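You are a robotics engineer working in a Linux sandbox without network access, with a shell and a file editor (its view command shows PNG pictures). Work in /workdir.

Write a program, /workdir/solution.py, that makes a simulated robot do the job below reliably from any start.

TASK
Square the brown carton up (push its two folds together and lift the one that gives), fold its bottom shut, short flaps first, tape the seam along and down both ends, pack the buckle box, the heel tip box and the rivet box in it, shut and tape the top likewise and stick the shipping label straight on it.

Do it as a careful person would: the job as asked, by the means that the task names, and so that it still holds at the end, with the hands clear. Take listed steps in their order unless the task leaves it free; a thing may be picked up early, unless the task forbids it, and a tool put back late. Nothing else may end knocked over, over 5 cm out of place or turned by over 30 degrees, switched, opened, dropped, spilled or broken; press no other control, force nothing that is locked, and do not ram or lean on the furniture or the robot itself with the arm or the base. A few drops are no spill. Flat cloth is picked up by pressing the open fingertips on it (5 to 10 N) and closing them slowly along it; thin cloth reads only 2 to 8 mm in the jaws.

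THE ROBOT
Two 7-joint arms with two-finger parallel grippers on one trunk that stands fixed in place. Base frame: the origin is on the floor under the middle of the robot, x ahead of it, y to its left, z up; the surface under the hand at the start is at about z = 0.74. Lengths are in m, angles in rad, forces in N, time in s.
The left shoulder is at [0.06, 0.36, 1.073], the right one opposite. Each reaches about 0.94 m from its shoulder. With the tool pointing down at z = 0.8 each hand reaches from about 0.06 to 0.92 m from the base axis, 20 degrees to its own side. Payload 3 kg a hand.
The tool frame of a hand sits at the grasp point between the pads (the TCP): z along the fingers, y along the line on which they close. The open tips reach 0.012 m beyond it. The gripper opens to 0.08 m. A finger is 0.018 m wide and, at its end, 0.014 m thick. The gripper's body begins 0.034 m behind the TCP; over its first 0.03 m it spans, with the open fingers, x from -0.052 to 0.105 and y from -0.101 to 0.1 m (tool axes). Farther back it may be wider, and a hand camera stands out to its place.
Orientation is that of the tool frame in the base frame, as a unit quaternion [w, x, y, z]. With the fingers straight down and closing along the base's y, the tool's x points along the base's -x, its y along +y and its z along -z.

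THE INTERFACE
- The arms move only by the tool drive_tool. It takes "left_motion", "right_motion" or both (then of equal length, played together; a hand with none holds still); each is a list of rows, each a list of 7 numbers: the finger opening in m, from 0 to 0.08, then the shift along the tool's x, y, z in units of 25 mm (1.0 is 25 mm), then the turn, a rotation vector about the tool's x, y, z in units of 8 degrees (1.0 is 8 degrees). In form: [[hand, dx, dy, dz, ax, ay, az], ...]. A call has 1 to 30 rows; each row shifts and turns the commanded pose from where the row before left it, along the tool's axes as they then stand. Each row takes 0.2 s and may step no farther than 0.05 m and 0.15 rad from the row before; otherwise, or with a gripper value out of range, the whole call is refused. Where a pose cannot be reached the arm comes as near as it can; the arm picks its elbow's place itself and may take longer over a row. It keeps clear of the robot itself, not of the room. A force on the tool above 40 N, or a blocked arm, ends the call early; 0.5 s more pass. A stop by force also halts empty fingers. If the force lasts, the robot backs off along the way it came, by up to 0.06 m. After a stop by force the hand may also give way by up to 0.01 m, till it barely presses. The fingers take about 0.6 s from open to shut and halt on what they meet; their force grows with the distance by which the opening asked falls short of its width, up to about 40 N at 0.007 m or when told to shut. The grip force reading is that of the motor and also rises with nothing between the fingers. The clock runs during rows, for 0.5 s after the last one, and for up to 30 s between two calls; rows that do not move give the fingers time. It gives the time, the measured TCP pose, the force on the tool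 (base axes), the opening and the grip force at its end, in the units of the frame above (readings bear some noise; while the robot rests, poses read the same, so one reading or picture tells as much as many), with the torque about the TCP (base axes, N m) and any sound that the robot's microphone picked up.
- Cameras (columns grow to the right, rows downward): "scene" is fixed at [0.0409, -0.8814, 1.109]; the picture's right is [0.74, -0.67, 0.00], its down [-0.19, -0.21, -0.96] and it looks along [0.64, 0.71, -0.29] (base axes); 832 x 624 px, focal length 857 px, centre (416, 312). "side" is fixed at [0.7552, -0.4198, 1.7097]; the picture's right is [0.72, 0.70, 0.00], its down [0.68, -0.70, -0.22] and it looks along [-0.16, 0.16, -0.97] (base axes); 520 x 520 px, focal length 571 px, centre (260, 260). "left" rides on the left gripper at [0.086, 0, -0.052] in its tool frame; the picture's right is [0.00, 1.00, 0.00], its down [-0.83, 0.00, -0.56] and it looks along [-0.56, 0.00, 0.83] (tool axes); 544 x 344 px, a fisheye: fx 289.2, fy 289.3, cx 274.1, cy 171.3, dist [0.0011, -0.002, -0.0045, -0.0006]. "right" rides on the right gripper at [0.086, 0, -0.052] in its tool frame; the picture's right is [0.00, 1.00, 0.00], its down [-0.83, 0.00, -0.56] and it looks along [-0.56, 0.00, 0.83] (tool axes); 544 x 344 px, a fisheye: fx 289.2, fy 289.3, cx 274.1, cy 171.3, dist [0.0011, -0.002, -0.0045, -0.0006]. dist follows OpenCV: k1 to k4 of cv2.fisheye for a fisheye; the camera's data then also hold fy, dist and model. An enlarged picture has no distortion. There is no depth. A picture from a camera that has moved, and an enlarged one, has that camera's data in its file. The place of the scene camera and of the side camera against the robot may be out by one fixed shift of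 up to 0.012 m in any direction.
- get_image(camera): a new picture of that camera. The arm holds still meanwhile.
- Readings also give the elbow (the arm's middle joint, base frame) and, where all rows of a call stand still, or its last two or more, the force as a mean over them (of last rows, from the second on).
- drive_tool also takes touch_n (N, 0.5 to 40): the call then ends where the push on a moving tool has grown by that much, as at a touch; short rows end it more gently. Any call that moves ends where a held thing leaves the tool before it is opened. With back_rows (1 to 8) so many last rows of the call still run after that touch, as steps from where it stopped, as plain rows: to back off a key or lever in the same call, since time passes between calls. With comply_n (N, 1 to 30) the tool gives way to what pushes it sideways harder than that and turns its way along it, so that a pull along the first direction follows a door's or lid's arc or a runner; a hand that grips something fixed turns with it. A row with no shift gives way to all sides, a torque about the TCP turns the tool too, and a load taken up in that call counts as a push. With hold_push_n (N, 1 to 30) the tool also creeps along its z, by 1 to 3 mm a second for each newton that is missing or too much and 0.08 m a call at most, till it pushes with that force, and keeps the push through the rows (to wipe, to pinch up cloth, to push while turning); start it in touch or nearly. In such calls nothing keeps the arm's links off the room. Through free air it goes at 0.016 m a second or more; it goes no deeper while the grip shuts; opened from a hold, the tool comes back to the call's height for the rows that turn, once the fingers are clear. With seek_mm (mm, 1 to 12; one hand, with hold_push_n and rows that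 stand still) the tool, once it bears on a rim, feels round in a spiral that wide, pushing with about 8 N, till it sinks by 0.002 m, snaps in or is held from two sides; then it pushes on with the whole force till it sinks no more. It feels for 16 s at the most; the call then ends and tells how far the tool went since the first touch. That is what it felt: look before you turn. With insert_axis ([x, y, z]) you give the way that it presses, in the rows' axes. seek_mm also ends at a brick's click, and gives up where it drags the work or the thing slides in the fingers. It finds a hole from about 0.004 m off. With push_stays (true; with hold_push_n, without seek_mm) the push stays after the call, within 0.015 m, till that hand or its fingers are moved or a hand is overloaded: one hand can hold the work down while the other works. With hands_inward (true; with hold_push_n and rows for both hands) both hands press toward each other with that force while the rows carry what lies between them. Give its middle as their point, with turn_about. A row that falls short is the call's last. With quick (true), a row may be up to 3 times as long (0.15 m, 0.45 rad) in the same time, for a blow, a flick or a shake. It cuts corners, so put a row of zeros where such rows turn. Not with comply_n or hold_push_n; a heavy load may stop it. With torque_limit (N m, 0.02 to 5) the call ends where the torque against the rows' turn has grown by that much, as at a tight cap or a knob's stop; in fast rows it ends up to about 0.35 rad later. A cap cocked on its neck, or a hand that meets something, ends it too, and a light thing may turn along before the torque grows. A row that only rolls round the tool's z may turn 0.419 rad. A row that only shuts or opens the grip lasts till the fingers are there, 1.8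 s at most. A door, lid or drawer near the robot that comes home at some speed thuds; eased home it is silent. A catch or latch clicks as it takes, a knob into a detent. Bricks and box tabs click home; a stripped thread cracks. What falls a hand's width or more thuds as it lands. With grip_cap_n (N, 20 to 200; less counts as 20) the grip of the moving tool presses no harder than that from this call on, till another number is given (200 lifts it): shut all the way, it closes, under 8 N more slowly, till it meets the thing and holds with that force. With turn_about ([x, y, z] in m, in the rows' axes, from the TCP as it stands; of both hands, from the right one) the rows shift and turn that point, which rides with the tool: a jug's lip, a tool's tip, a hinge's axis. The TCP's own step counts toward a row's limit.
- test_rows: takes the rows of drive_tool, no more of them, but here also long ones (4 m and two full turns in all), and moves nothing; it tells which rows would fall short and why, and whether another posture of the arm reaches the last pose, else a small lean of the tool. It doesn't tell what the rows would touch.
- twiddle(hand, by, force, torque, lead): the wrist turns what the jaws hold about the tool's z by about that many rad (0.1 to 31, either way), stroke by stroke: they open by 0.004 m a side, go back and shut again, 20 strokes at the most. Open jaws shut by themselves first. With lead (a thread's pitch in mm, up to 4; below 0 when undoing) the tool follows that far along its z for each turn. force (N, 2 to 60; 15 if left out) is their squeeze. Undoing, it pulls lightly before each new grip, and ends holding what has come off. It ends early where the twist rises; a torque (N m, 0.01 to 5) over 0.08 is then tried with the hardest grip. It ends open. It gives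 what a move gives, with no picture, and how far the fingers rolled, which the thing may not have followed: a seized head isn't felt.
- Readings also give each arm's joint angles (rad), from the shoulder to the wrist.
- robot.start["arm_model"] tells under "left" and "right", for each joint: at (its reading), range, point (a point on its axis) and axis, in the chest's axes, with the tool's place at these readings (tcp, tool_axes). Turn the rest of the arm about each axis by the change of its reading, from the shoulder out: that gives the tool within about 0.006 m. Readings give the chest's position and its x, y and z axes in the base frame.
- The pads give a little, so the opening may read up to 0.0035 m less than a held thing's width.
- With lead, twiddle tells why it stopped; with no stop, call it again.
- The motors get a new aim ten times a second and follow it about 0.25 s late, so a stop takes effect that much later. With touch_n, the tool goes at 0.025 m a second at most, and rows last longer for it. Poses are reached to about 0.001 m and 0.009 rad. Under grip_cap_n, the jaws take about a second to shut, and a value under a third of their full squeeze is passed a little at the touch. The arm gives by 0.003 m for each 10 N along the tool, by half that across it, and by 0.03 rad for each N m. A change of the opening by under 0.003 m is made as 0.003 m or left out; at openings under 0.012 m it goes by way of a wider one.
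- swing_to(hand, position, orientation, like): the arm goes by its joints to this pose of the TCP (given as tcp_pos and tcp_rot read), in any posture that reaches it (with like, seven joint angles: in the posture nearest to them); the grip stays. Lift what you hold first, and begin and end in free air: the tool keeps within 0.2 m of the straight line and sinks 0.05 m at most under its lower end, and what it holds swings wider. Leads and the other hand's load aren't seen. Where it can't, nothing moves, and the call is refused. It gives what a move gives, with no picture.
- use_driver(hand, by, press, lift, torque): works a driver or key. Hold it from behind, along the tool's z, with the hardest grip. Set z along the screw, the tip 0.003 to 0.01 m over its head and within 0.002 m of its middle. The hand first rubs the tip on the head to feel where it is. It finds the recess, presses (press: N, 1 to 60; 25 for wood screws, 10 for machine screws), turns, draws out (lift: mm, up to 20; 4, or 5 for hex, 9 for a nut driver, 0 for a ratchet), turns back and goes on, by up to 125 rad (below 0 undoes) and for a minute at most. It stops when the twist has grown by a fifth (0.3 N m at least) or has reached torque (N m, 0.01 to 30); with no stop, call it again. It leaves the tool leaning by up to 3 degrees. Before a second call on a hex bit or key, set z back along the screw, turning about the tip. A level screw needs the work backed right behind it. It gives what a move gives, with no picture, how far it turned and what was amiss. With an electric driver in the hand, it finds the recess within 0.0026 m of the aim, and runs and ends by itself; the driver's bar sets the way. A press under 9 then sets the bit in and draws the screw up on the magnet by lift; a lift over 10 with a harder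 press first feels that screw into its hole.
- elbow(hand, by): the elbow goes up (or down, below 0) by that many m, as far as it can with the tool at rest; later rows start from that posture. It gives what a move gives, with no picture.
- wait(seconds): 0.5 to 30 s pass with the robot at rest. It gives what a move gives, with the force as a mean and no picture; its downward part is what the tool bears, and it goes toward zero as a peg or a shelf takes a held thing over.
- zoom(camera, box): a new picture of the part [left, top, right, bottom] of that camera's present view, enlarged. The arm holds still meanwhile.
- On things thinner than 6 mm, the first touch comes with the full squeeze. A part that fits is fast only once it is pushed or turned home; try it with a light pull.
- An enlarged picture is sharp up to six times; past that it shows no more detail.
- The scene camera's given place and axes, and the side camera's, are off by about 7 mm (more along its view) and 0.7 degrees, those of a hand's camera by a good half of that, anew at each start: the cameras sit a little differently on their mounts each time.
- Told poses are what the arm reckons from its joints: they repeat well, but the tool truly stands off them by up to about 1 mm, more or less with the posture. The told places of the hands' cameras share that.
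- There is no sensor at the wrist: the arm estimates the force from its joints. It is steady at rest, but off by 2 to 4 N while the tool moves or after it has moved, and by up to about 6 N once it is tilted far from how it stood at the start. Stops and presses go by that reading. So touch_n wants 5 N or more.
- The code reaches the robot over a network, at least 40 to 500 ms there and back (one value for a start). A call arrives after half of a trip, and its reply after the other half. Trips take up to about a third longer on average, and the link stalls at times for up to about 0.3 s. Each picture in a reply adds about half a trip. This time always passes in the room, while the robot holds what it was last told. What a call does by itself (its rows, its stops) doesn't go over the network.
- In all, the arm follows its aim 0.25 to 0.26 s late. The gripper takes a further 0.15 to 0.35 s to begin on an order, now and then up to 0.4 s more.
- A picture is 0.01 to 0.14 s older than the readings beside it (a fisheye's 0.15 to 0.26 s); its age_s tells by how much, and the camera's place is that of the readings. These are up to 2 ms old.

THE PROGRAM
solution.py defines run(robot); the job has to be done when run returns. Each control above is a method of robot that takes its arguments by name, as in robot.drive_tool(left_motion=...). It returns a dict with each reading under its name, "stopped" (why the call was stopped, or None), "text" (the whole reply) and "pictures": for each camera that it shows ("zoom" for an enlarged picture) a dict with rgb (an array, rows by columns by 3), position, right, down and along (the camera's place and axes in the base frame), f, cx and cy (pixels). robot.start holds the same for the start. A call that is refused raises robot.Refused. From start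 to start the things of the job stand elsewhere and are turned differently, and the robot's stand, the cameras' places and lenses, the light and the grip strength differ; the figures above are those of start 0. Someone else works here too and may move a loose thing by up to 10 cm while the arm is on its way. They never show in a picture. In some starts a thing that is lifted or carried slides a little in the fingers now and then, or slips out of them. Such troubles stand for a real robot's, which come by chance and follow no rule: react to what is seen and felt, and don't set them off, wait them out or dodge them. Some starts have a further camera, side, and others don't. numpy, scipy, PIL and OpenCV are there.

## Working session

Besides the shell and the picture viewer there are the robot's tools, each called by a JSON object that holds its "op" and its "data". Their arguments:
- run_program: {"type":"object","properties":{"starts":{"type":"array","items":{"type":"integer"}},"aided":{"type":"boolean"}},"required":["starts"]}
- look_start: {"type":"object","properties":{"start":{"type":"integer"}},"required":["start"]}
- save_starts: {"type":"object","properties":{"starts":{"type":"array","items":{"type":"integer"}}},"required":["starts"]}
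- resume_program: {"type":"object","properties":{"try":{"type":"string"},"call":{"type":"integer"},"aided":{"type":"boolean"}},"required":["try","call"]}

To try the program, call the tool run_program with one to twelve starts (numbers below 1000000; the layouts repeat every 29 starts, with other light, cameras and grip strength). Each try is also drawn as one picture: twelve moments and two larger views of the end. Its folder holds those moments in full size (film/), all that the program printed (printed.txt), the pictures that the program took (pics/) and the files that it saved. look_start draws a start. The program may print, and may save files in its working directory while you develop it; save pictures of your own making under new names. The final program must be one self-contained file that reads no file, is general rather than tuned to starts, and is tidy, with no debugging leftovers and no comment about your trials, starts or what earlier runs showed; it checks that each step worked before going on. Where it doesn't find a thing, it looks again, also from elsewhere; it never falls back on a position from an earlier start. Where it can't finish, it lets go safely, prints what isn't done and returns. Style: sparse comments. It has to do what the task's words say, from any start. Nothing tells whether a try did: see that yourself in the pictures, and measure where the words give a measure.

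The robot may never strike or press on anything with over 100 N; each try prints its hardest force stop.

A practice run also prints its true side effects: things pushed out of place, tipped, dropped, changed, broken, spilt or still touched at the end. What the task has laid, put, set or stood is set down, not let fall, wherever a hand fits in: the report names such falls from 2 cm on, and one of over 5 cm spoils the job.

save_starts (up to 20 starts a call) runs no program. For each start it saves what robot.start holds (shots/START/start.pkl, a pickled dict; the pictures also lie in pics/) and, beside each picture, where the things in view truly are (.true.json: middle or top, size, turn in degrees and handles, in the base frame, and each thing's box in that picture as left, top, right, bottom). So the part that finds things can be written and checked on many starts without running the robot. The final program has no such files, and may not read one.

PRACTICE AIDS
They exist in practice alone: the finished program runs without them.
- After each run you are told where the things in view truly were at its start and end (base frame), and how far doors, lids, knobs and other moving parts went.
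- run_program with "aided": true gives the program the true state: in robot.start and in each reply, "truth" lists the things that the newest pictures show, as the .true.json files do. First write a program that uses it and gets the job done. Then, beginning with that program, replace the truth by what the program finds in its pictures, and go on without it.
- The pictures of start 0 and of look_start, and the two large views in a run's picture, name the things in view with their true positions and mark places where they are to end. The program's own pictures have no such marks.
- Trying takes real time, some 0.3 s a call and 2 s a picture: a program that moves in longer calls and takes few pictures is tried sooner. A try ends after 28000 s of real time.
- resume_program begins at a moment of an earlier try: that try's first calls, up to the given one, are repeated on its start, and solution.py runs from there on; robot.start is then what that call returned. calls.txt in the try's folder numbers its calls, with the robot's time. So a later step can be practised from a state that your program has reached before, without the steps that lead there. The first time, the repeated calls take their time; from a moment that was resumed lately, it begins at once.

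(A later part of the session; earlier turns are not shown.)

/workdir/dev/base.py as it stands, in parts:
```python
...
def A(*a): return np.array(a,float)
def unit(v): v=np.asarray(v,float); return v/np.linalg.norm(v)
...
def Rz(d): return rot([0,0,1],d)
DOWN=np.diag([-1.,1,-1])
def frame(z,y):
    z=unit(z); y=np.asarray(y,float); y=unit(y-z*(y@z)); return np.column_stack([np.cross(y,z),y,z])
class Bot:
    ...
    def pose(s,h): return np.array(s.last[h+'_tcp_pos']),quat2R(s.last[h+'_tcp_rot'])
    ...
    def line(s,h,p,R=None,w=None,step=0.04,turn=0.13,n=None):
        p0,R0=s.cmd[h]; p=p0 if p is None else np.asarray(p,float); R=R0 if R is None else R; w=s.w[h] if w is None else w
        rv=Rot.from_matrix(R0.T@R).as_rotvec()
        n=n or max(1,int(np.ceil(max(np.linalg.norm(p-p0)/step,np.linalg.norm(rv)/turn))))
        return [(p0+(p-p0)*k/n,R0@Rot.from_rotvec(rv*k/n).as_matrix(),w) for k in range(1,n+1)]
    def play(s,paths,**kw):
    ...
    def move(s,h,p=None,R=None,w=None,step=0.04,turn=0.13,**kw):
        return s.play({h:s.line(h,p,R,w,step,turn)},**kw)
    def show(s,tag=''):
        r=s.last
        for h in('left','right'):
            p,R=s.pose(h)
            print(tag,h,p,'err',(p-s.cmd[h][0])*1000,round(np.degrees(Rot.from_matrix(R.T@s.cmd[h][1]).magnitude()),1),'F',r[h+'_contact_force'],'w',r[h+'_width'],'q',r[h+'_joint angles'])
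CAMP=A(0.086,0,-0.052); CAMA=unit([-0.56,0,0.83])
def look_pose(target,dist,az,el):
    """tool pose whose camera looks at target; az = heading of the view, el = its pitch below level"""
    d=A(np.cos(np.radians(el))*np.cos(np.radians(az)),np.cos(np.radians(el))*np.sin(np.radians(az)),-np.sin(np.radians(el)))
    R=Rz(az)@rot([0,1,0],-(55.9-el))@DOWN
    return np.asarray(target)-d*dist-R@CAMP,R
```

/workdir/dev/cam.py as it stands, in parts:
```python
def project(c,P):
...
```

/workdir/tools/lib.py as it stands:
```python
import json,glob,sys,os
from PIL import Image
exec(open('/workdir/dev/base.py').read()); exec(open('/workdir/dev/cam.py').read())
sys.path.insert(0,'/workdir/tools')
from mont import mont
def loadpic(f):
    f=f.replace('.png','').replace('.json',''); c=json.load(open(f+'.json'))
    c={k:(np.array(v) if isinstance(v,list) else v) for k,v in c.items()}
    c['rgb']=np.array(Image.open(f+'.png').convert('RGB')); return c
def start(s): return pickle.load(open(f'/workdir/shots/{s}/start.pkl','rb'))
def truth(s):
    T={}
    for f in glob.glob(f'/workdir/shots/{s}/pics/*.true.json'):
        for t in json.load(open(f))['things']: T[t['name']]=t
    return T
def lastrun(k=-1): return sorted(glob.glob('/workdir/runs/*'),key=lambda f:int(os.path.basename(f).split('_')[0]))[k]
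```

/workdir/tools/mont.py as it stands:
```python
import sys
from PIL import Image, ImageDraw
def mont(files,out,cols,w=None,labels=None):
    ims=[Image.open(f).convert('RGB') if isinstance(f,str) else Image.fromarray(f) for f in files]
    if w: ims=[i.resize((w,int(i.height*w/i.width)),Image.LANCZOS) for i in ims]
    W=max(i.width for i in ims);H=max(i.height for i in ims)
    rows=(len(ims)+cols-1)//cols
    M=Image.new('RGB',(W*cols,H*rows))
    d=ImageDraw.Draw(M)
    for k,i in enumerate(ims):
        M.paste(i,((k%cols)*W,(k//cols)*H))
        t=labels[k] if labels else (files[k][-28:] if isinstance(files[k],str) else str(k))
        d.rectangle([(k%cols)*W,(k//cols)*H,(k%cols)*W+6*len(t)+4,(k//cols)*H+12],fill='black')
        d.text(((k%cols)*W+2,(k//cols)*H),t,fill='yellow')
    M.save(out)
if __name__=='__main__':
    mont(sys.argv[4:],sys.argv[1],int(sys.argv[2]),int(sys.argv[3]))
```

View /workdir/v/m.png

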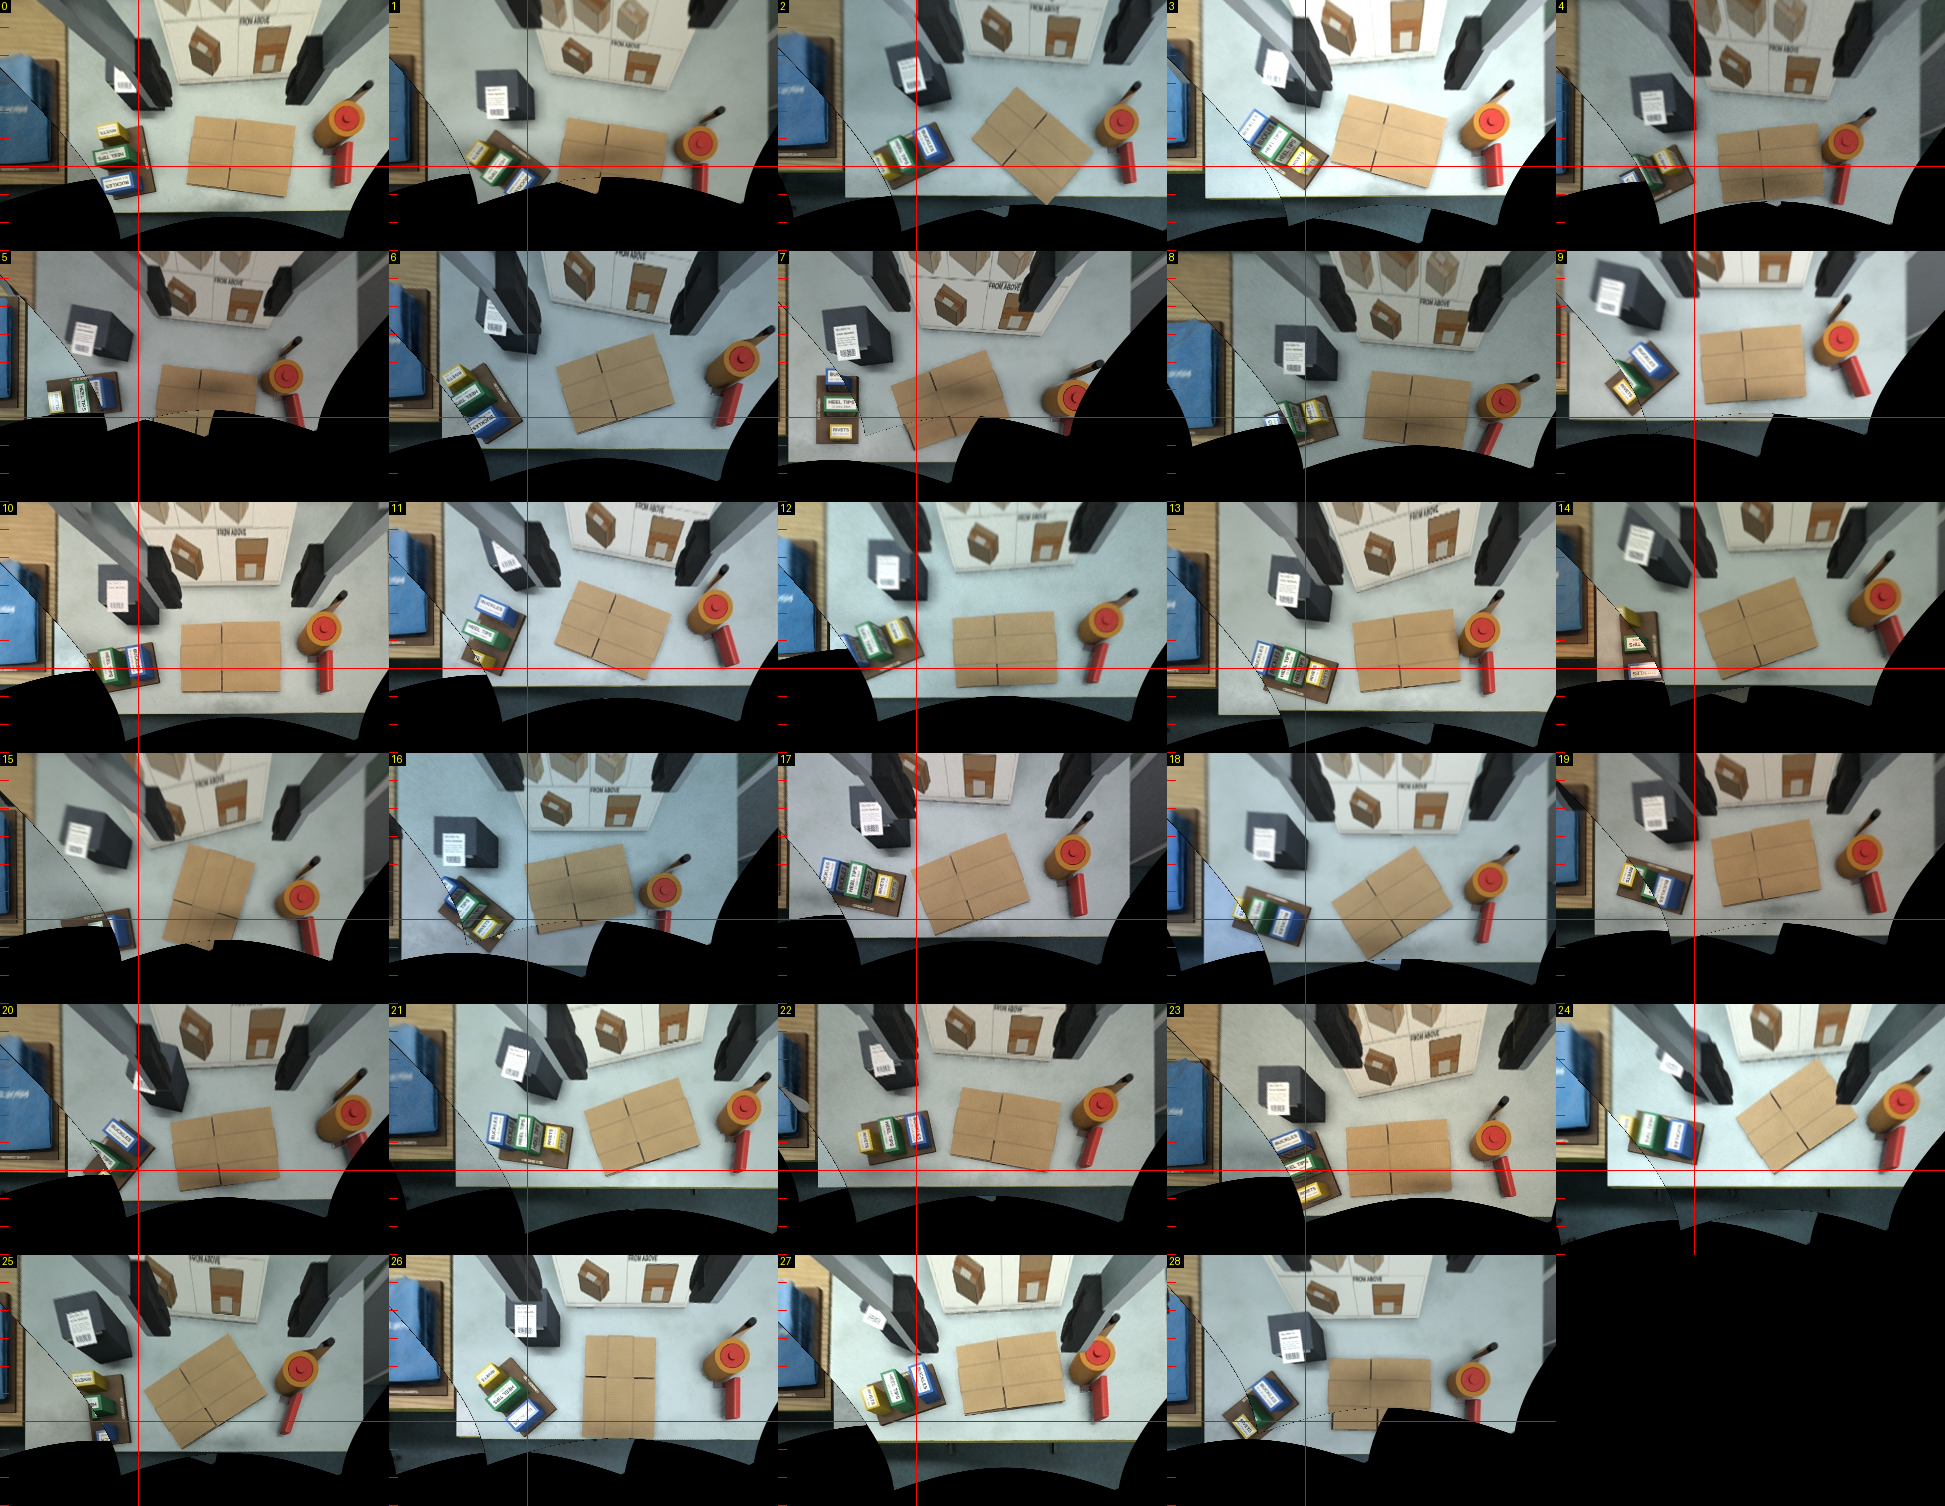

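```bash
cd /workdir; cat >> dev/base.py <<'E'
def TR(r): return {t['name']:t for t in r.get('truth',[])}
def carton_state(r):
    T=TR(r); s=''
    if 'brown carton' in T:
        c=T['brown carton']; s+=f"C{c['centre']} yaw{c['yaw']} tilt{c['tilt']} "
    for n in('right wall','back wall','left wall'):
        if 'brown carton '+n in T: s+=f"{n[0]}w{T['brown carton '+n]['now']:.0f} "
    for e in('bottom','top'):
        s+='| '+e[0].upper()+': '
        for n in('left','right','front','back'):
            k=f'brown carton {n} {e} flap'
            if k in T: s+=f"{n[0]}{T[k]['now']:.0f} "
    return s
def st(b,tag=''):
    r=b.last
    print(tag,f"t{r['clock']}",carton_state(r),' L',np.round(b.pose('left')[0],4),r['left_contact_force'],' R',np.round(b.pose('right')[0],4),r['right_contact_force'],r.get('sound',''))
E
cat > dev/e1.py <<'E'
def run(robot):
    b=Bot(robot)
    T=TR(robot.start); c=T['brown carton']; O=A(*c['centre'][:2],0.74); C=Rz(c['yaw'])
    W=lambda x,y,z:O+C@A(x,y,z)
    ex,ey,ez=C.T
    # left: leans away from the carton by 40 deg, camera on the outer side
    a=np.radians(35)
    RL=frame(ex*np.sin(a)-ez*np.cos(a),ey); 
    if RL[:,0]@ex>0: RL=frame(RL[:,2],-ey)
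    RR=frame(-ez,ey)
    if RR[:,0]@ex<0: RR=frame(-ez,-ey)
    b.play({'left':b.line('left',W(-0.14,0,0.2),RL,0.04,n=20),'right':b.line('right',W(0.275,0,0.2),RR,0.04,n=20)}); b.show()
    b.play({'left':b.line('left',W(-0.135,0,0.03),n=6),'right':b.line('right',W(0.275,0,0.025),n=6)}); st(b)
    b.move('right',W(0.275,0,0.0),touch_n=6); st(b,'touch'); print(b.last['text'])
    b.move('right'); st(b,'zero')
    b.move('right',W(0.275,0,0.014)); st(b); b.show()
    b.move('left',W(-0.135,0,0.0),touch_n=6); st(b,'touch')
    zl=b.pose('left')[0][2]-0.74+0.001
    b.move('left',W(-0.135,0,zl)); st(b)
    b.move('left',W(-0.118,0,zl)); st(b)
    robot.get_image(camera='side')
    b.move('right',W(0.24,0,0.014),touch_n=8); st(b,'push')
    robot.get_image(camera='scene')
    p=C.T@(b.pose('right')[0]-O); print(p)
    for ang in (4,8,12,20,30,45,60,75,90):
        t=np.radians(ang)
        b.move('right',W(p[0]-0.15*(1-np.cos(t))-0.002,0,p[2]+0.15*np.sin(t)),step=0.006); st(b,ang)
        if ang in(12,45,90): robot.get_image(camera='scene')
E
cat dev/base.py dev/e1.py > solution.py
```

```text
(no output)
```

{"op": "run_program", "data": {"starts": [0], "aided": true}}

```text
start 0: the program ran to its end; ended at 33 s after 23 calls; force stops 0; side effects: ct carton left is still touched; picture: runs/005_start0/film.png
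truly, at the start (base frame, m): brown carton middle [0.55, -0.288, 0.742], turned -98.0 degrees; buckle box middle [0.436, 0.031, 0.766], turned 101.0 degrees; brown carton inside top [0.509, -0.282, 0.818], turned -98.0 degrees; heel tip box middle [0.522, 0.048, 0.767], turned 101.0 degrees; rivet box middle [0.604, 0.064, 0.764], turned 101.0 degrees; shipping label middle [0.722, -0.034, 0.815], turned -91.0 degrees; brown carton front bottom flap middle [0.465, -0.275, 0.742], turned to 0.0 degrees (shut 90.0, open 0.0); brown carton left bottom flap middle [0.473, -0.246, 0.748], turned to 0.0 degrees (shut 90.0, open 0.0); brown carton back bottom flap middle [0.444, -0.424, 0.751], turned to 0.0 degrees (shut 90.0, open 0.0); brown carton right bottom flap middle [0.443, -0.454, 0.744], turned to -0.0 degrees (shut 90.0, open 0.0); brown carton left wall middle [0.555, -0.258, 0.748], turned to 2.0 degrees (shut 90.0, open 0.0); brown carton back wall middle [0.529, -0.436, 0.751], turned to 178.0 degrees (shut 90.0, open 0.0); brown carton right wall middle [0.525, -0.466, 0.744], turned to 2.0 degrees (shut 90.0, open 0.0); order board middle [0.521, 0.038, 0.744], turned 11.0 degrees; brown carton left top flap middle [0.636, -0.269, 0.748], turned to 0.0 degrees (shut 90.0, open 0.0); brown carton front top flap middle [0.636, -0.3, 0.742], turned to 0.0 degrees (shut 90.0, open 0.0)
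truly, at the end (base frame, m): brown carton middle [0.553, -0.277, 0.742], turned -98.0 degrees; buckle box middle [0.436, 0.031, 0.766], turned 101.0 degrees; brown carton inside top [0.512, -0.271, 0.818], turned -98.0 degrees; heel tip box middle [0.522, 0.048, 0.767], turned 101.0 degrees; rivet box middle [0.604, 0.064, 0.764], turned 101.0 degrees; shipping label middle [0.722, -0.034, 0.815], turned -91.0 degrees; brown carton left wall middle [0.558, -0.248, 0.748], turned to 2.0 degrees (shut 90.0, open 0.0); brown carton left bottom flap middle [0.476, -0.236, 0.748], turned to 0.0 degrees (shut 90.0, open 0.0); brown carton left top flap middle [0.639, -0.259, 0.748], turned to 0.0 degrees (shut 90.0, open 0.0); brown carton front bottom flap middle [0.468, -0.265, 0.742], turned to 0.0 degrees (shut 90.0, open 0.0); brown carton front top flap middle [0.639, -0.29, 0.742], turned to 0.0 degrees (shut 90.0, open 0.0); brown carton back wall middle [0.532, -0.426, 0.751], turned to 178.0 degrees (shut 90.0, open 0.0); brown carton right wall middle [0.527, -0.456, 0.744], turned to 2.0 degrees (shut 90.0, open 0.0); brown carton back bottom flap middle [0.446, -0.413, 0.751], turned to 0.0 degrees (shut 90.0, open 0.0); brown carton back top flap middle [0.617, -0.438, 0.751], turned to 0.0 degrees (shut 90.0, open 0.0); brown carton right bottom flap middle [0.446, -0.444, 0.744], turned to -0.0 degrees (shut 90.0, open 0.0)
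truly, parts that move: brown carton front bottom flap turns from 90 (shut) to 0 (open) degrees: 0 at the start, 0 to 0 on the way, 0 at the end; brown carton left bottom flap turns from 90 (shut) to 0 (open) degrees: 0 at the start, 0 to 0 on the way, 0 at the end; brown carton back bottom flap turns from 90 (shut) to 0 (open) degrees: 0 at the start, 0 to 0 on the way, 0 at the end; brown carton right bottom flap turns from 90 (shut) to 0 (open) degrees: -0 at the start, -0 to -0 on the way, -0 at the end; brown carton left wall turns from 90 (shut) to 0 (open) degrees: 2 at the start, 2 to 2 on the way, 2 at the end; brown carton back wall turns from 90 (shut) to 0 (open) degrees: 178 at the start, 178 to 178 on the way, 178 at the end; brown carton right wall turns from 90 (shut) to 0 (open) degrees: 2 at the start, 2 to 2 on the way, 2 at the end; brown carton left top flap turns from 90 (shut) to 0 (open) degrees: 0 at the start, 0 to 0 on the way, 0 at the end
118 -0.5605  0.7535] [-0.8, -0.4, 0.0] 
 t13.0 C[0.55, -0.288, 0.742] yaw-98.0 tilt0 rw2 bw178 lw2 | B: l0 r-0 b0 | T: l0 r-0 b0   L [ 0.5688 -0.1548  0.7562] [0.4, -0.8, -1.4]  R [ 0.5119 -0.5605  0.7535] [-0.7, -0.4, 0.1] 
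 t14.1 C[0.55, -0.288, 0.742] yaw-98.0 tilt0 rw2 bw178 lw2 | B: l0 r-0 f0 | T: l0 r-0 f0 b0   L [ 0.5667 -0.1709  0.7563] [0.4, -0.3, -1.2]  R [ 0.5119 -0.5604  0.7535] [-0.5, -0.4, 0.5] 
STOP stopped in row 1 (right hand): the force on the tool changed by as much as was asked; the commanded pose now lies on the row's line, as far along as the tool got
push t16.4 C[0.553, -0.277, 0.742] yaw-98.0 tilt0 rw2 bw178 lw2 | B: l0 r-0 f0 | T: l0 r-0 f0 b0   L [ 0.5675 -0.169   0.7581] [0.8, 0.2, 1.0]  R [ 0.5147 -0.5398  0.7541] [-0.6, -0.1, -0.7] 
[0.2543 0.0001 0.0141]
4 t17.9 C[0.553, -0.277, 0.742] yaw-98.0 tilt0 rw2 bw178 lw2 | B: l0 r-0 f0 | T: l0 r-0 f0 b0   L [ 0.5677 -0.1685  0.7579] [0.7, 0.6, 0.9]  R [ 0.5145 -0.5386  0.7636] [-1.1, -2.5, -1.0] 
8 t19.2 C[0.553, -0.277, 0.742] yaw-98.0 tilt0 rw2 bw178 lw2 | B: l0 r-0 f0 | T: l0 r-0 f0 b0   L [ 0.5678 -0.1686  0.7579] [0.9, 0.7, 0.7]  R [ 0.5151 -0.5364  0.7744] [0.3, 0.4, 0.4] 
12 t20.4 C[0.553, -0.277, 0.742] yaw-98.0 tilt0 rw2 bw178 lw2 | B: l0 r-0 f0 b0 | T: l0 r-0 f0   L [ 0.5677 -0.1686  0.7579] [1.1, 0.1, 0.1]  R [ 0.5147 -0.5347  0.7846] [-1.4, -0.2, -0.2] 
20 t22.3 C[0.553, -0.277, 0.742] yaw-98.0 tilt0 rw2 bw178 lw2 | B: l0 r-0 f0 | T: l0 r-0 f0 b0   L [ 0.5677 -0.1686  0.7579] [1.0, -0.1, 0.5]  R [ 0.5161 -0.5286  0.8048] [-0.8, -0.4, -0.9] 
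30 t24.0 C[0.553, -0.277, 0.742] yaw-98.0 tilt0 rw2 bw178 lw2 | B: l0 r-0 f0 b0 | T: l0 r-0 f0   L [ 0.5677 -0.1686  0.7579] [1.0, -0.3, 0.4]  R [ 0.5173 -0.518   0.8287] [-0.2, -1.0, -0.8] 
45 t26.2 C[0.553, -0.277, 0.742] yaw-98.0 tilt0 rw2 bw178 lw2 | B: l0 r-0 f0 b0 | T: l0 r-0 f0   L [ 0.5677 -0.1686  0.7579] [1.1, -0.5, -0.2]  R [ 0.5209 -0.4949  0.8594] [-1.2, -0.4, -0.8] 
60 t28.7 C[0.553, -0.277, 0.742] yaw-98.0 tilt0 rw2 bw178 lw2 | B: l0 r-0 f0 b0 | T: l0 r-0 f0   L [ 0.5677 -0.1686  0.7579] [1.0, -0.4, -0.1]  R [ 0.5253 -0.4642  0.8827] [0.0, 0.5, -0.1] 
75 t30.8 C[0.553, -0.277, 0.742] yaw-98.0 tilt0 rw2 bw178 lw2 | B: l0 r-0 f0 b0 | T: l0 f0 b0   L [ 0.5677 -0.1686  0.7579] [0.3, 0.2, 0.8]  R [ 0.5305 -0.4279  0.8983] [0.1, 0.4, -0.1] 
90 t33.0 C[0.553, -0.277, 0.742] yaw-98.0 tilt0 rw2 bw178 lw2 | B: l0 r-0 f0 b0 | T: l0 f0 b0   L [ 0.5677 -0.1686  0.7579] [0.9, 0.0, -0.2]  R [ 0.5361 -0.3899  0.9031] [0.2, -1.2, -0.1]
```

```bash
cd /workdir; grep -v "^right_\|^left_\|^chest" runs/005_start0/printed.txt | head -20 | cut -c1-300; P=runs/005_start0/pics; ls $P; python3 tools/mont.py v/m.png 2 600 $P/0[1-9]*.png
```

```text
 left [ 0.5691 -0.15    0.9402] err [-0.3842 -0.6375  0.2   ] 0.5 F [1.0, -0.4, -1.3] w 0.0399 q [0.197, 0.639, 0.606, 1.768, 0.349, 0.534, -1.344]
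 right [ 0.5111 -0.5609  0.9393] err [-0.6274 -0.5763 -0.7   ] 0.2 F [-0.8, 0.3, 0.3] w 0.0399 q [0.012, 0.042, -0.431, 2.4, 0.03, 0.703, -1.869]
 t6.7 C[0.55, -0.288, 0.742] yaw-98.0 tilt0 rw2 bw178 lw2 | B: l0 r-0 b0 | T: l0 r-0 b0   L [ 0.5686 -0.1542  0.7699] [-0.3, -0.8, -0.5]  R [ 0.5112 -0.5599  0.7643] [-0.8, -0.8, 0.2] 
STOP stopped in row 1 (right hand): the force on the tool changed by as much as was asked; the commanded pose now lies on the row's line, as far along as the tool got
touch t8.4 C[0.55, -0.288, 0.742] yaw-98.0 tilt0 rw2 bw178 lw2 | B: l0 r-0 b0 | T: l0 r-0 b0   L [ 0.5686 -0.154   0.7696] [-0.1, -0.5, -0.7]  R [ 0.5112 -0.5598  0.7515] [-0.7, -0.1, 2.4] 
clock: 8.4
right joints allow a turn about the tool's z of: [4.712, -2.618]
stopped in row 1 (right hand): the force on the tool changed by as much as was asked; the commanded pose now lies on the row's line, as far along as the tool got
zero t9.3 C[0.55, -0.288, 0.742] yaw-98.0 tilt0 rw2 bw178 lw2 | B: l0 r-0 b0 | T: l0 r-0 b0   L [ 0.5686 -0.154   0.7696] [-0.1, -0.5, -0.7]  R [ 0.5112 -0.5599  0.7515] [-0.4, -0.2, 0.6] 
 t10.2 C[0.55, -0.288, 0.742] yaw-98.0 tilt0 rw2 bw178 lw2 | B: l0 r-0 b0 | T: l0 r-0 b0   L [ 0.5687 -0.154   0.7696] [0.0, -0.5, -0.7]  R [ 0.5119 -0.5606  0.7536] [-0.8, -0.9, 0.0] 
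 left [ 0.5687 -0.154   0.7696] err [-0.0884  0.3138 -0.4   ] 0.3 F [0.0, -0.5, -0.7] w 0.0399 q [0.255, 0.998, 0.565, 1.667, 0.293, 0.316, -1.457]
 right [ 0.5119 -0.5606  0.7536] err [ 0.1726 -0.2763 -0.4   ] 0.0 F [-0.8, -0.9, 0.0] w 0.0399 q [-0.159, 0.522, -0.202, 2.356, 0.372, 0.29, -2.119]
STOP stopped in row 1 (left hand): the force on the tool changed by as much as was asked; the commanded pose now lies on the row's line, as far along as the tool got
touch t12.0 C[0.55, -0.288, 0.742] yaw-98.0 tilt0 rw2 bw178 lw2 | B: l0 r-0 b0 | T: l0 r-0 b0   L [ 0.5684 -0.1539  0.7551] [0.6, 0.2, -0.7]  R [ 0.5118 -0.5605  0.7535] [-0.8, -0.4, 0.0] 
 t13.0 C[0.55, -0.288, 0.742] yaw-98.0 tilt0 rw2 bw178 lw2 | B: l0 r-0 b0 | T: l0 r-0 b0   L [ 0.5688 -0.1548  0.7562] [0.4, -0.8, -1.4]  R [ 0.5119 -0.5605  0.7535] [-0.7, -0.4, 0.1] 
 t14.1 C[0.55, -0.288, 0.742] yaw-98.0 tilt0 rw2 bw178 lw2 | B: l0 r-0 f0 | T: l0 r-0 f0 b0   L [ 0.5667 -0.1709  0.7563] [0.4, -0.3, -1.2]  R [ 0.5119 -0.5604  0.7535] [-0.5, -0.4, 0.5] 
STOP stopped in row 1 (right hand): the force on the tool changed by as much as was asked; the commanded pose now lies on the row's line, as far along as the tool got
push t16.4 C[0.553, -0.277, 0.742] yaw-98.0 tilt0 rw2 bw178 lw2 | B: l0 r-0 f0 | T: l0 r-0 f0 b0   L [ 0.5675 -0.169   0.7581] [0.8, 0.2, 1.0]  R [ 0.5147 -0.5398  0.7541] [-0.6, -0.1, -0.7] 
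[0.2543 0.0001 0.0141]
4 t17.9 C[0.553, -0.277, 0.742] yaw-98.0 tilt0 rw2 bw178 lw2 | B: l0 r-0 f0 | T: l0 r-0 f0 b0   L [ 0.5677 -0.1685  0.7579] [0.7, 0.6, 0.9]  R [ 0.5145 -0.5386  0.7636] [-1.1, -2.5, -1.0] 
000_left.json
000_left.png
000_right.json
000_right.png
000_scene.json
000_scene.png
000_side.json
000_side.png
011_side.json
011_side.png
013_scene.json
013_scene.png
017_scene.json
017_scene.png
022_scene.json
022_scene.png
027_scene.json
027_scene.png
```

View /workdir/v/m.png

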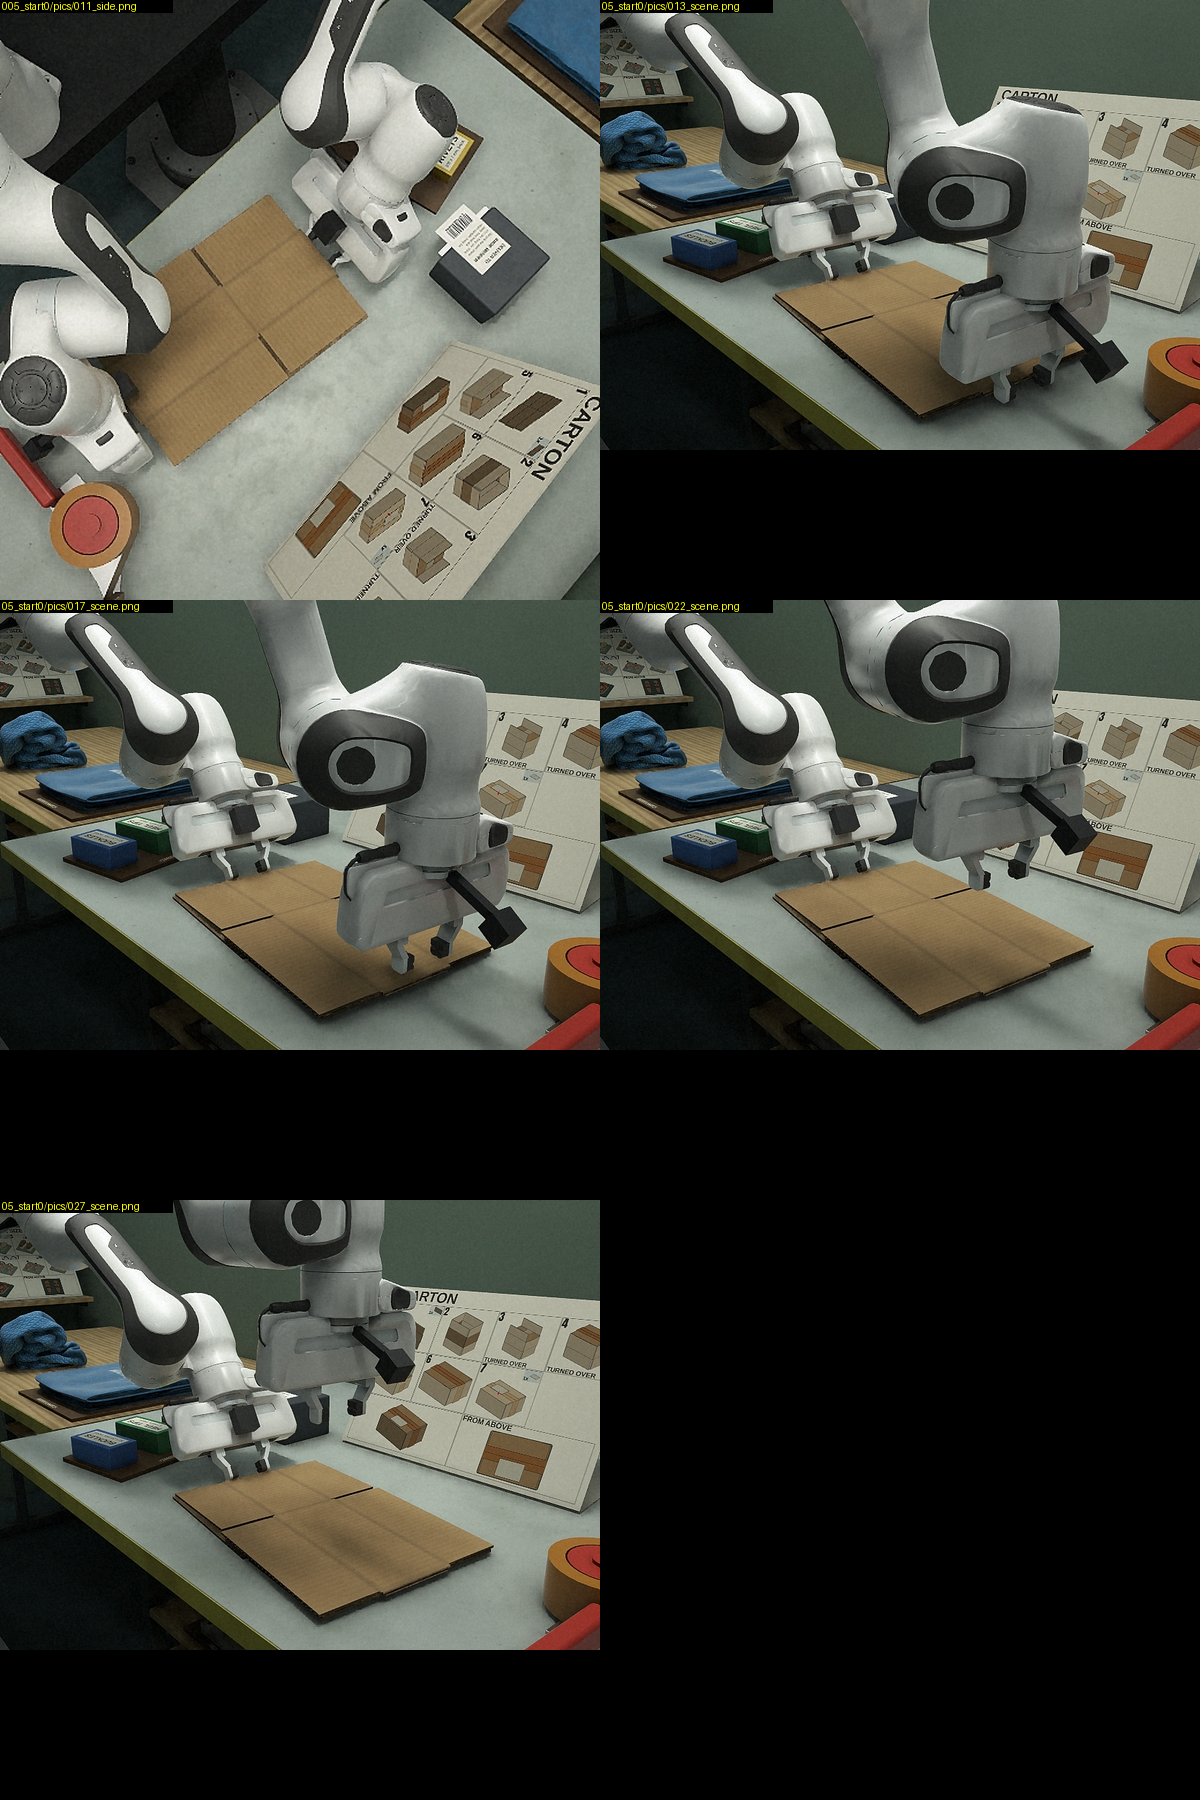

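```bash
cd /workdir; grep "tcp_rot" runs/005_start0/printed.txt; cat > dev/kin.py <<'E'
class Arm:
    def __init__(s,model,chest=A(0,0,1.073)):
        s.at=A(*model['at']); s.lim=np.array(model['range']); s.pt=np.array(model['point'])+chest; s.ax=np.array([unit(a) for a in model['axis']])
        s.tcp=A(*model['tcp'])+chest; u,_,v=np.linalg.svd(np.array(model['tool_axes']).T); s.R=u@v
        s.K=[np.array([[0,-a[2],a[1]],[a[2],0,-a[0]],[-a[1],a[0],0]]) for a in s.ax]; s.KK=[k@k for k in s.K]
    def fk(s,q):
        R=np.eye(3); t=np.zeros(3); P=[];X=[]
        for i in range(7):
            P.append(R@s.pt[i]+t); X.append(R@s.ax[i]); d=q[i]-s.at[i]
            Q=np.eye(3)+np.sin(d)*s.K[i]+(1-np.cos(d))*s.KK[i]
            t=t+R@(s.pt[i]-Q@s.pt[i]); R=R@Q
        return R@s.tcp+t,R@s.R,np.array(P),np.array(X)
    def ik(s,p,R,q,iters=60,margin=0.05,pull=0.0):
        q=np.array(q,float); mid=s.lim.mean(1)
        for _ in range(iters):
            a,Q,P,X=s.fk(q); e=np.r_[p-a,0.3*Rot.from_matrix(R@Q.T).as_rotvec()]
            if np.linalg.norm(e)<3e-4 and not pull: break
            J=np.vstack([np.cross(X,a-P).T,0.3*X.T]); Ji=J.T@np.linalg.inv(J@J.T+4e-4*np.eye(6))
            d=Ji@e
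            if pull:
                u=(q-mid)/(0.5*(s.lim[:,1]-s.lim[:,0])); d+=(np.eye(7)-Ji@J)@(-pull*u**5)
            d*=min(1,0.3/max(np.abs(d).max(),1e-9))
            q=np.clip(q+d,s.lim[:,0]+margin,s.lim[:,1]-margin)
        return q,np.linalg.norm(e)
E
echo "exec(open('/workdir/dev/kin.py').read())" >> tools/lib.py
python3 - <<'E'
exec(open('/workdir/tools/lib.py').read())
d=start(0); L=Arm(d['arm_model']['left']); p,R,P,X=L.fk([0.255, 0.998, 0.565, 1.667, 0.293, 0.316, -1.457]); print(p,R,P,sep='\n')
im=Image.open('/workdir/runs/005_start0/pics/013_scene.png').crop((180,100,460,420)).resize((700,800),Image.LANCZOS); im.save('/workdir/v/m.png')
c=loadpic('/workdir/runs/005_start0/pics/013_scene.png'); print((project(c,[p,p+R@CAMP])-[180,100])*2.5)
E
```

```text
left_tcp_rot: [0.197, 0.721, 0.625, -0.225]
right_tcp_rot: [0.002, -0.655, 0.756, 0.0]
[ 0.5687 -0.1537  0.7696]
[[ 0.1189  0.9899 -0.0768]
 [ 0.8122 -0.1415 -0.566 ]
 [-0.5712  0.0049 -0.8208]]
[[ 0.06    0.36    1.073 ]
 [ 0.06    0.36    1.073 ]
 [ 0.317   0.293   1.2443]
 [ 0.3424  0.2408  1.1857]
 [ 0.4993 -0.016   0.9333]
 [ 0.4993 -0.016   0.9333]
 [ 0.5764 -0.0971  0.8517]]
[[376.4922 682.509 ]
 [277.6299 633.6669]]
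```

View /workdir/v/m.png

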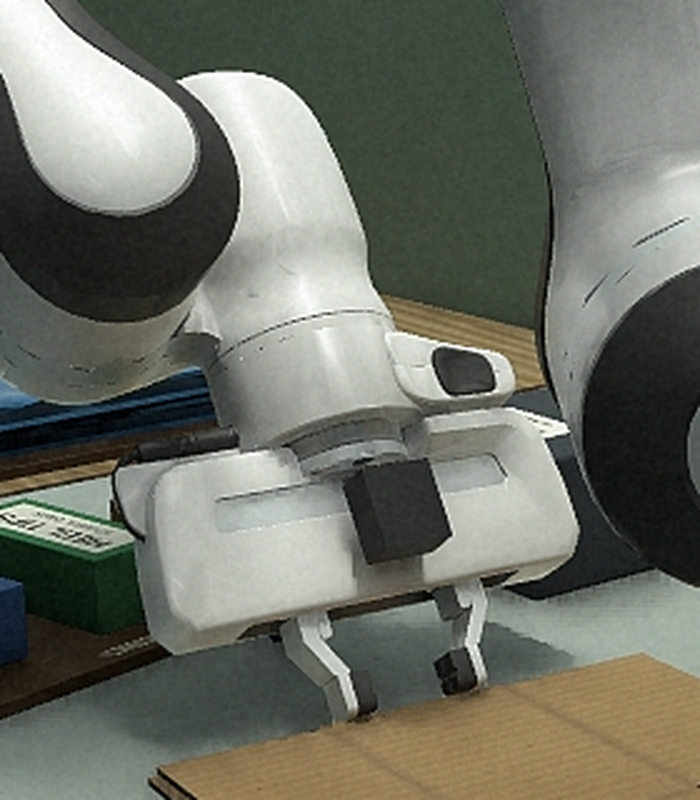

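```bash
cd /workdir; cat > dev/e1.py <<'E'
def run(robot):
    b=Bot(robot)
    P=A(0.5,-0.2,1.0)
    p,R=look_pose(P+[0,0,0.06],0.42,-90,0); print(p)
    b.play({'left':b.line('left',p+[0,0,0.0],R,0.08,n=30),'right':b.line('right',P,DOWN,0.04,n=30)}); b.show()
    robot.zoom(camera='left',box=[154,52,394,292])
    robot.zoom(camera='left',box=[244,182,304,242])
    for a in (-90,):
        b.move('right',P,Rz(a)@DOWN); b.show()
        robot.zoom(camera='left',box=[154,52,394,292])
        robot.zoom(camera='left',box=[234,172,314,252])
        b.move('right',w=0.0);b.move('right',w=0.0); b.show()
        robot.zoom(camera='left',box=[244,182,304,242])
E
cat dev/base.py dev/e1.py > solution.py
```

```text
(no output)
```

{"op": "run_program", "data": {"starts": [0]}}

```text
start 0: the program ran to its end; ended at 14 s after 9 calls; force stops 0; side effects: none; picture: runs/006_start0/film.png
truly, at the start (base frame, m): brown carton middle [0.55, -0.288, 0.742], turned -98.0 degrees; buckle box middle [0.436, 0.031, 0.766], turned 101.0 degrees; brown carton inside top [0.509, -0.282, 0.818], turned -98.0 degrees; heel tip box middle [0.522, 0.048, 0.767], turned 101.0 degrees; rivet box middle [0.604, 0.064, 0.764], turned 101.0 degrees; shipping label middle [0.722, -0.034, 0.815], turned -91.0 degrees; brown carton front bottom flap middle [0.465, -0.275, 0.742], turned to 0.0 degrees (shut 90.0, open 0.0); brown carton left bottom flap middle [0.473, -0.246, 0.748], turned to 0.0 degrees (shut 90.0, open 0.0); brown carton back bottom flap middle [0.444, -0.424, 0.751], turned to 0.0 degrees (shut 90.0, open 0.0); brown carton right bottom flap middle [0.443, -0.454, 0.744], turned to -0.0 degrees (shut 90.0, open 0.0); brown carton left wall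 middle [0.555, -0.258, 0.748], turned to 2.0 degrees (shut 90.0, open 0.0); brown carton back wall middle [0.529, -0.436, 0.751], turned to 178.0 degrees (shut 90.0, open 0.0); brown carton right wall middle [0.525, -0.466, 0.744], turned to 2.0 degrees (shut 90.0, open 0.0); order board middle [0.521, 0.038, 0.744], turned 11.0 degrees; brown carton left top flap middle [0.636, -0.269, 0.748], turned to 0.0 degrees (shut 90.0, open 0.0); brown carton front top flap middle [0.636, -0.3, 0.742], turned to 0.0 degrees (shut 90.0, open 0.0)
truly, at the end (base frame, m): brown carton middle [0.55, -0.288, 0.742], turned -98.0 degrees; buckle box middle [0.436, 0.031, 0.766], turned 101.0 degrees; brown carton inside top [0.509, -0.282, 0.818], turned -98.0 degrees; heel tip box middle [0.522, 0.048, 0.767], turned 101.0 degrees; rivet box middle [0.604, 0.064, 0.764], turned 101.0 degrees; shipping label middle [0.722, -0.034, 0.815], turned -91.0 degrees; brown carton left bottom flap middle [0.473, -0.246, 0.748], turned to 0.0 degrees (shut 90.0, open 0.0); brown carton left wall middle [0.555, -0.258, 0.748], turned to 2.0 degrees (shut 90.0, open 0.0); brown carton front bottom flap middle [0.465, -0.275, 0.742], turned to 0.0 degrees (shut 90.0, open 0.0); brown carton left top flap middle [0.636, -0.269, 0.748], turned to 0.0 degrees (shut 90.0, open 0.0); brown carton front top flap middle [0.636, -0.3, 0.742], turned to 0.0 degrees (shut 90.0, open 0.0); brown carton back bottom flap middle [0.444, -0.424, 0.751], turned to 0.0 degrees (shut 90.0, open 0.0); brown carton back wall middle [0.529, -0.436, 0.751], turned to 178.0 degrees (shut 90.0, open 0.0); order board middle [0.521, 0.038, 0.744], turned 11.0 degrees; brown carton right bottom flap middle [0.443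, -0.454, 0.744], turned to -0.0 degrees (shut 90.0, open 0.0); brown carton back top flap middle [0.615, -0.448, 0.751], turned to 0.0 degrees (shut 90.0, open 0.0)
truly, parts that move: brown carton front bottom flap turns from 90 (shut) to 0 (open) degrees: 0 at the start, 0 to 0 on the way, 0 at the end; brown carton left bottom flap turns from 90 (shut) to 0 (open) degrees: 0 at the start, 0 to 0 on the way, 0 at the end; brown carton back bottom flap turns from 90 (shut) to 0 (open) degrees: 0 at the start, 0 to 0 on the way, 0 at the end; brown carton right bottom flap turns from 90 (shut) to 0 (open) degrees: -0 at the start, -0 to -0 on the way, -0 at the end; brown carton left wall turns from 90 (shut) to 0 (open) degrees: 2 at the start, 2 to 2 on the way, 2 at the end; brown carton back wall turns from 90 (shut) to 0 (open) degrees: 178 at the start, 178 to 178 on the way, 178 at the end; brown carton right wall turns from 90 (shut) to 0 (open) degrees: 2 at the start, 2 to 2 on the way, 2 at the end; brown carton left top flap turns from 90 (shut) to 0 (open) degrees: 0 at the start, 0 to 0 on the way, 0 at the end
[0.5    0.1287 1.1021]
 left [0.5    0.1287 1.1028] err [ 0.     -0.0259  0.74  ] 0.2 F [0.4, -2.5, -1.1] w 0.0801 q [0.604, -0.255, -0.356, 2.419, 1.08, 1.009, -1.965]
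 right [ 0.5006 -0.1987  1.0015] err [0.6 1.3 1.5] 0.4 F [-1.5, -0.1, -0.7] w 0.0399 q [0.103, -0.145, 0.246, 2.424, 0.045, 0.859, 0.312]
 left [0.5002 0.1285 1.1028] err [ 0.2    -0.2259  0.74  ] 0.2 F [0.4, -2.2, -1.0] w 0.0801 q [0.604, -0.255, -0.356, 2.417, 1.08, 1.007, -1.963]
 right [ 0.5006 -0.1991  1.0012] err [0.6 0.9 1.2] 0.2 F [0.1, -0.1, -0.1] w 0.0399 q [-0.01, -0.15, 0.356, 2.424, 0.073, 0.86, 1.866]
 left [0.5002 0.1285 1.1028] err [ 0.2    -0.2259  0.74  ] 0.2 F [0.4, -2.2, -1.0] w 0.0801 q [0.604, -0.255, -0.356, 2.417, 1.08, 1.007, -1.963]
 right [ 0.5006 -0.1991  1.0012] err [0.6 0.9 1.2] 0.2 F [0.2, -0.1, -0.1] w 0.0 q [-0.01, -0.15, 0.356, 2.424, 0.073, 0.86, 1.866]
```

```bash
cd /workdir; python3 - <<'E'
exec(open('/workdir/tools/lib.py').read())
fs=sorted(glob.glob(lastrun()+'/pics/*zoom.png')); ims=[]
P=A(0.5006,-0.199,1.0013)
for f,(span,z0,z1,g) in zip(fs,[(0.14,-0.03,0.25,0.02),(0.035,-0.02,0.05,0.005),(0.14,-0.03,0.25,0.02),(0.05,-0.025,0.075,0.005),(0.035,-0.02,0.05,0.005)]):
    c=loadpic(f); n=600
    U,V=np.meshgrid(np.linspace(span,-span,n),np.linspace(z1,z0,n))
    uv=project(c,P+np.stack([U,0*U,V],-1)).astype(np.float32)-.5
    im=cv2.remap(c['rgb'],uv[...,0],uv[...,1],cv2.INTER_LINEAR); im=(255*(im/255.)**0.6).astype(np.uint8)
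    ov=im.copy()
    for u in np.arange(-30,31)*g:
        x=int((span-u)/2/span*n); y=int((z1-u)/(z1-z0)*n); col=(255,0,0) if abs(u)<1e-6 else (255,255,0)
        cv2.line(ov,(x,0),(x,n),col,1); cv2.line(ov,(0,y),(n,y),col,1)
    ims.append(cv2.addWeighted(im,.7,ov,.3,0))
mont(ims,'/workdir/v/m.png',3,labels=['grid 20mm','5mm','20mm','5mm','5mm'])
E
```

```text
(no output)
```

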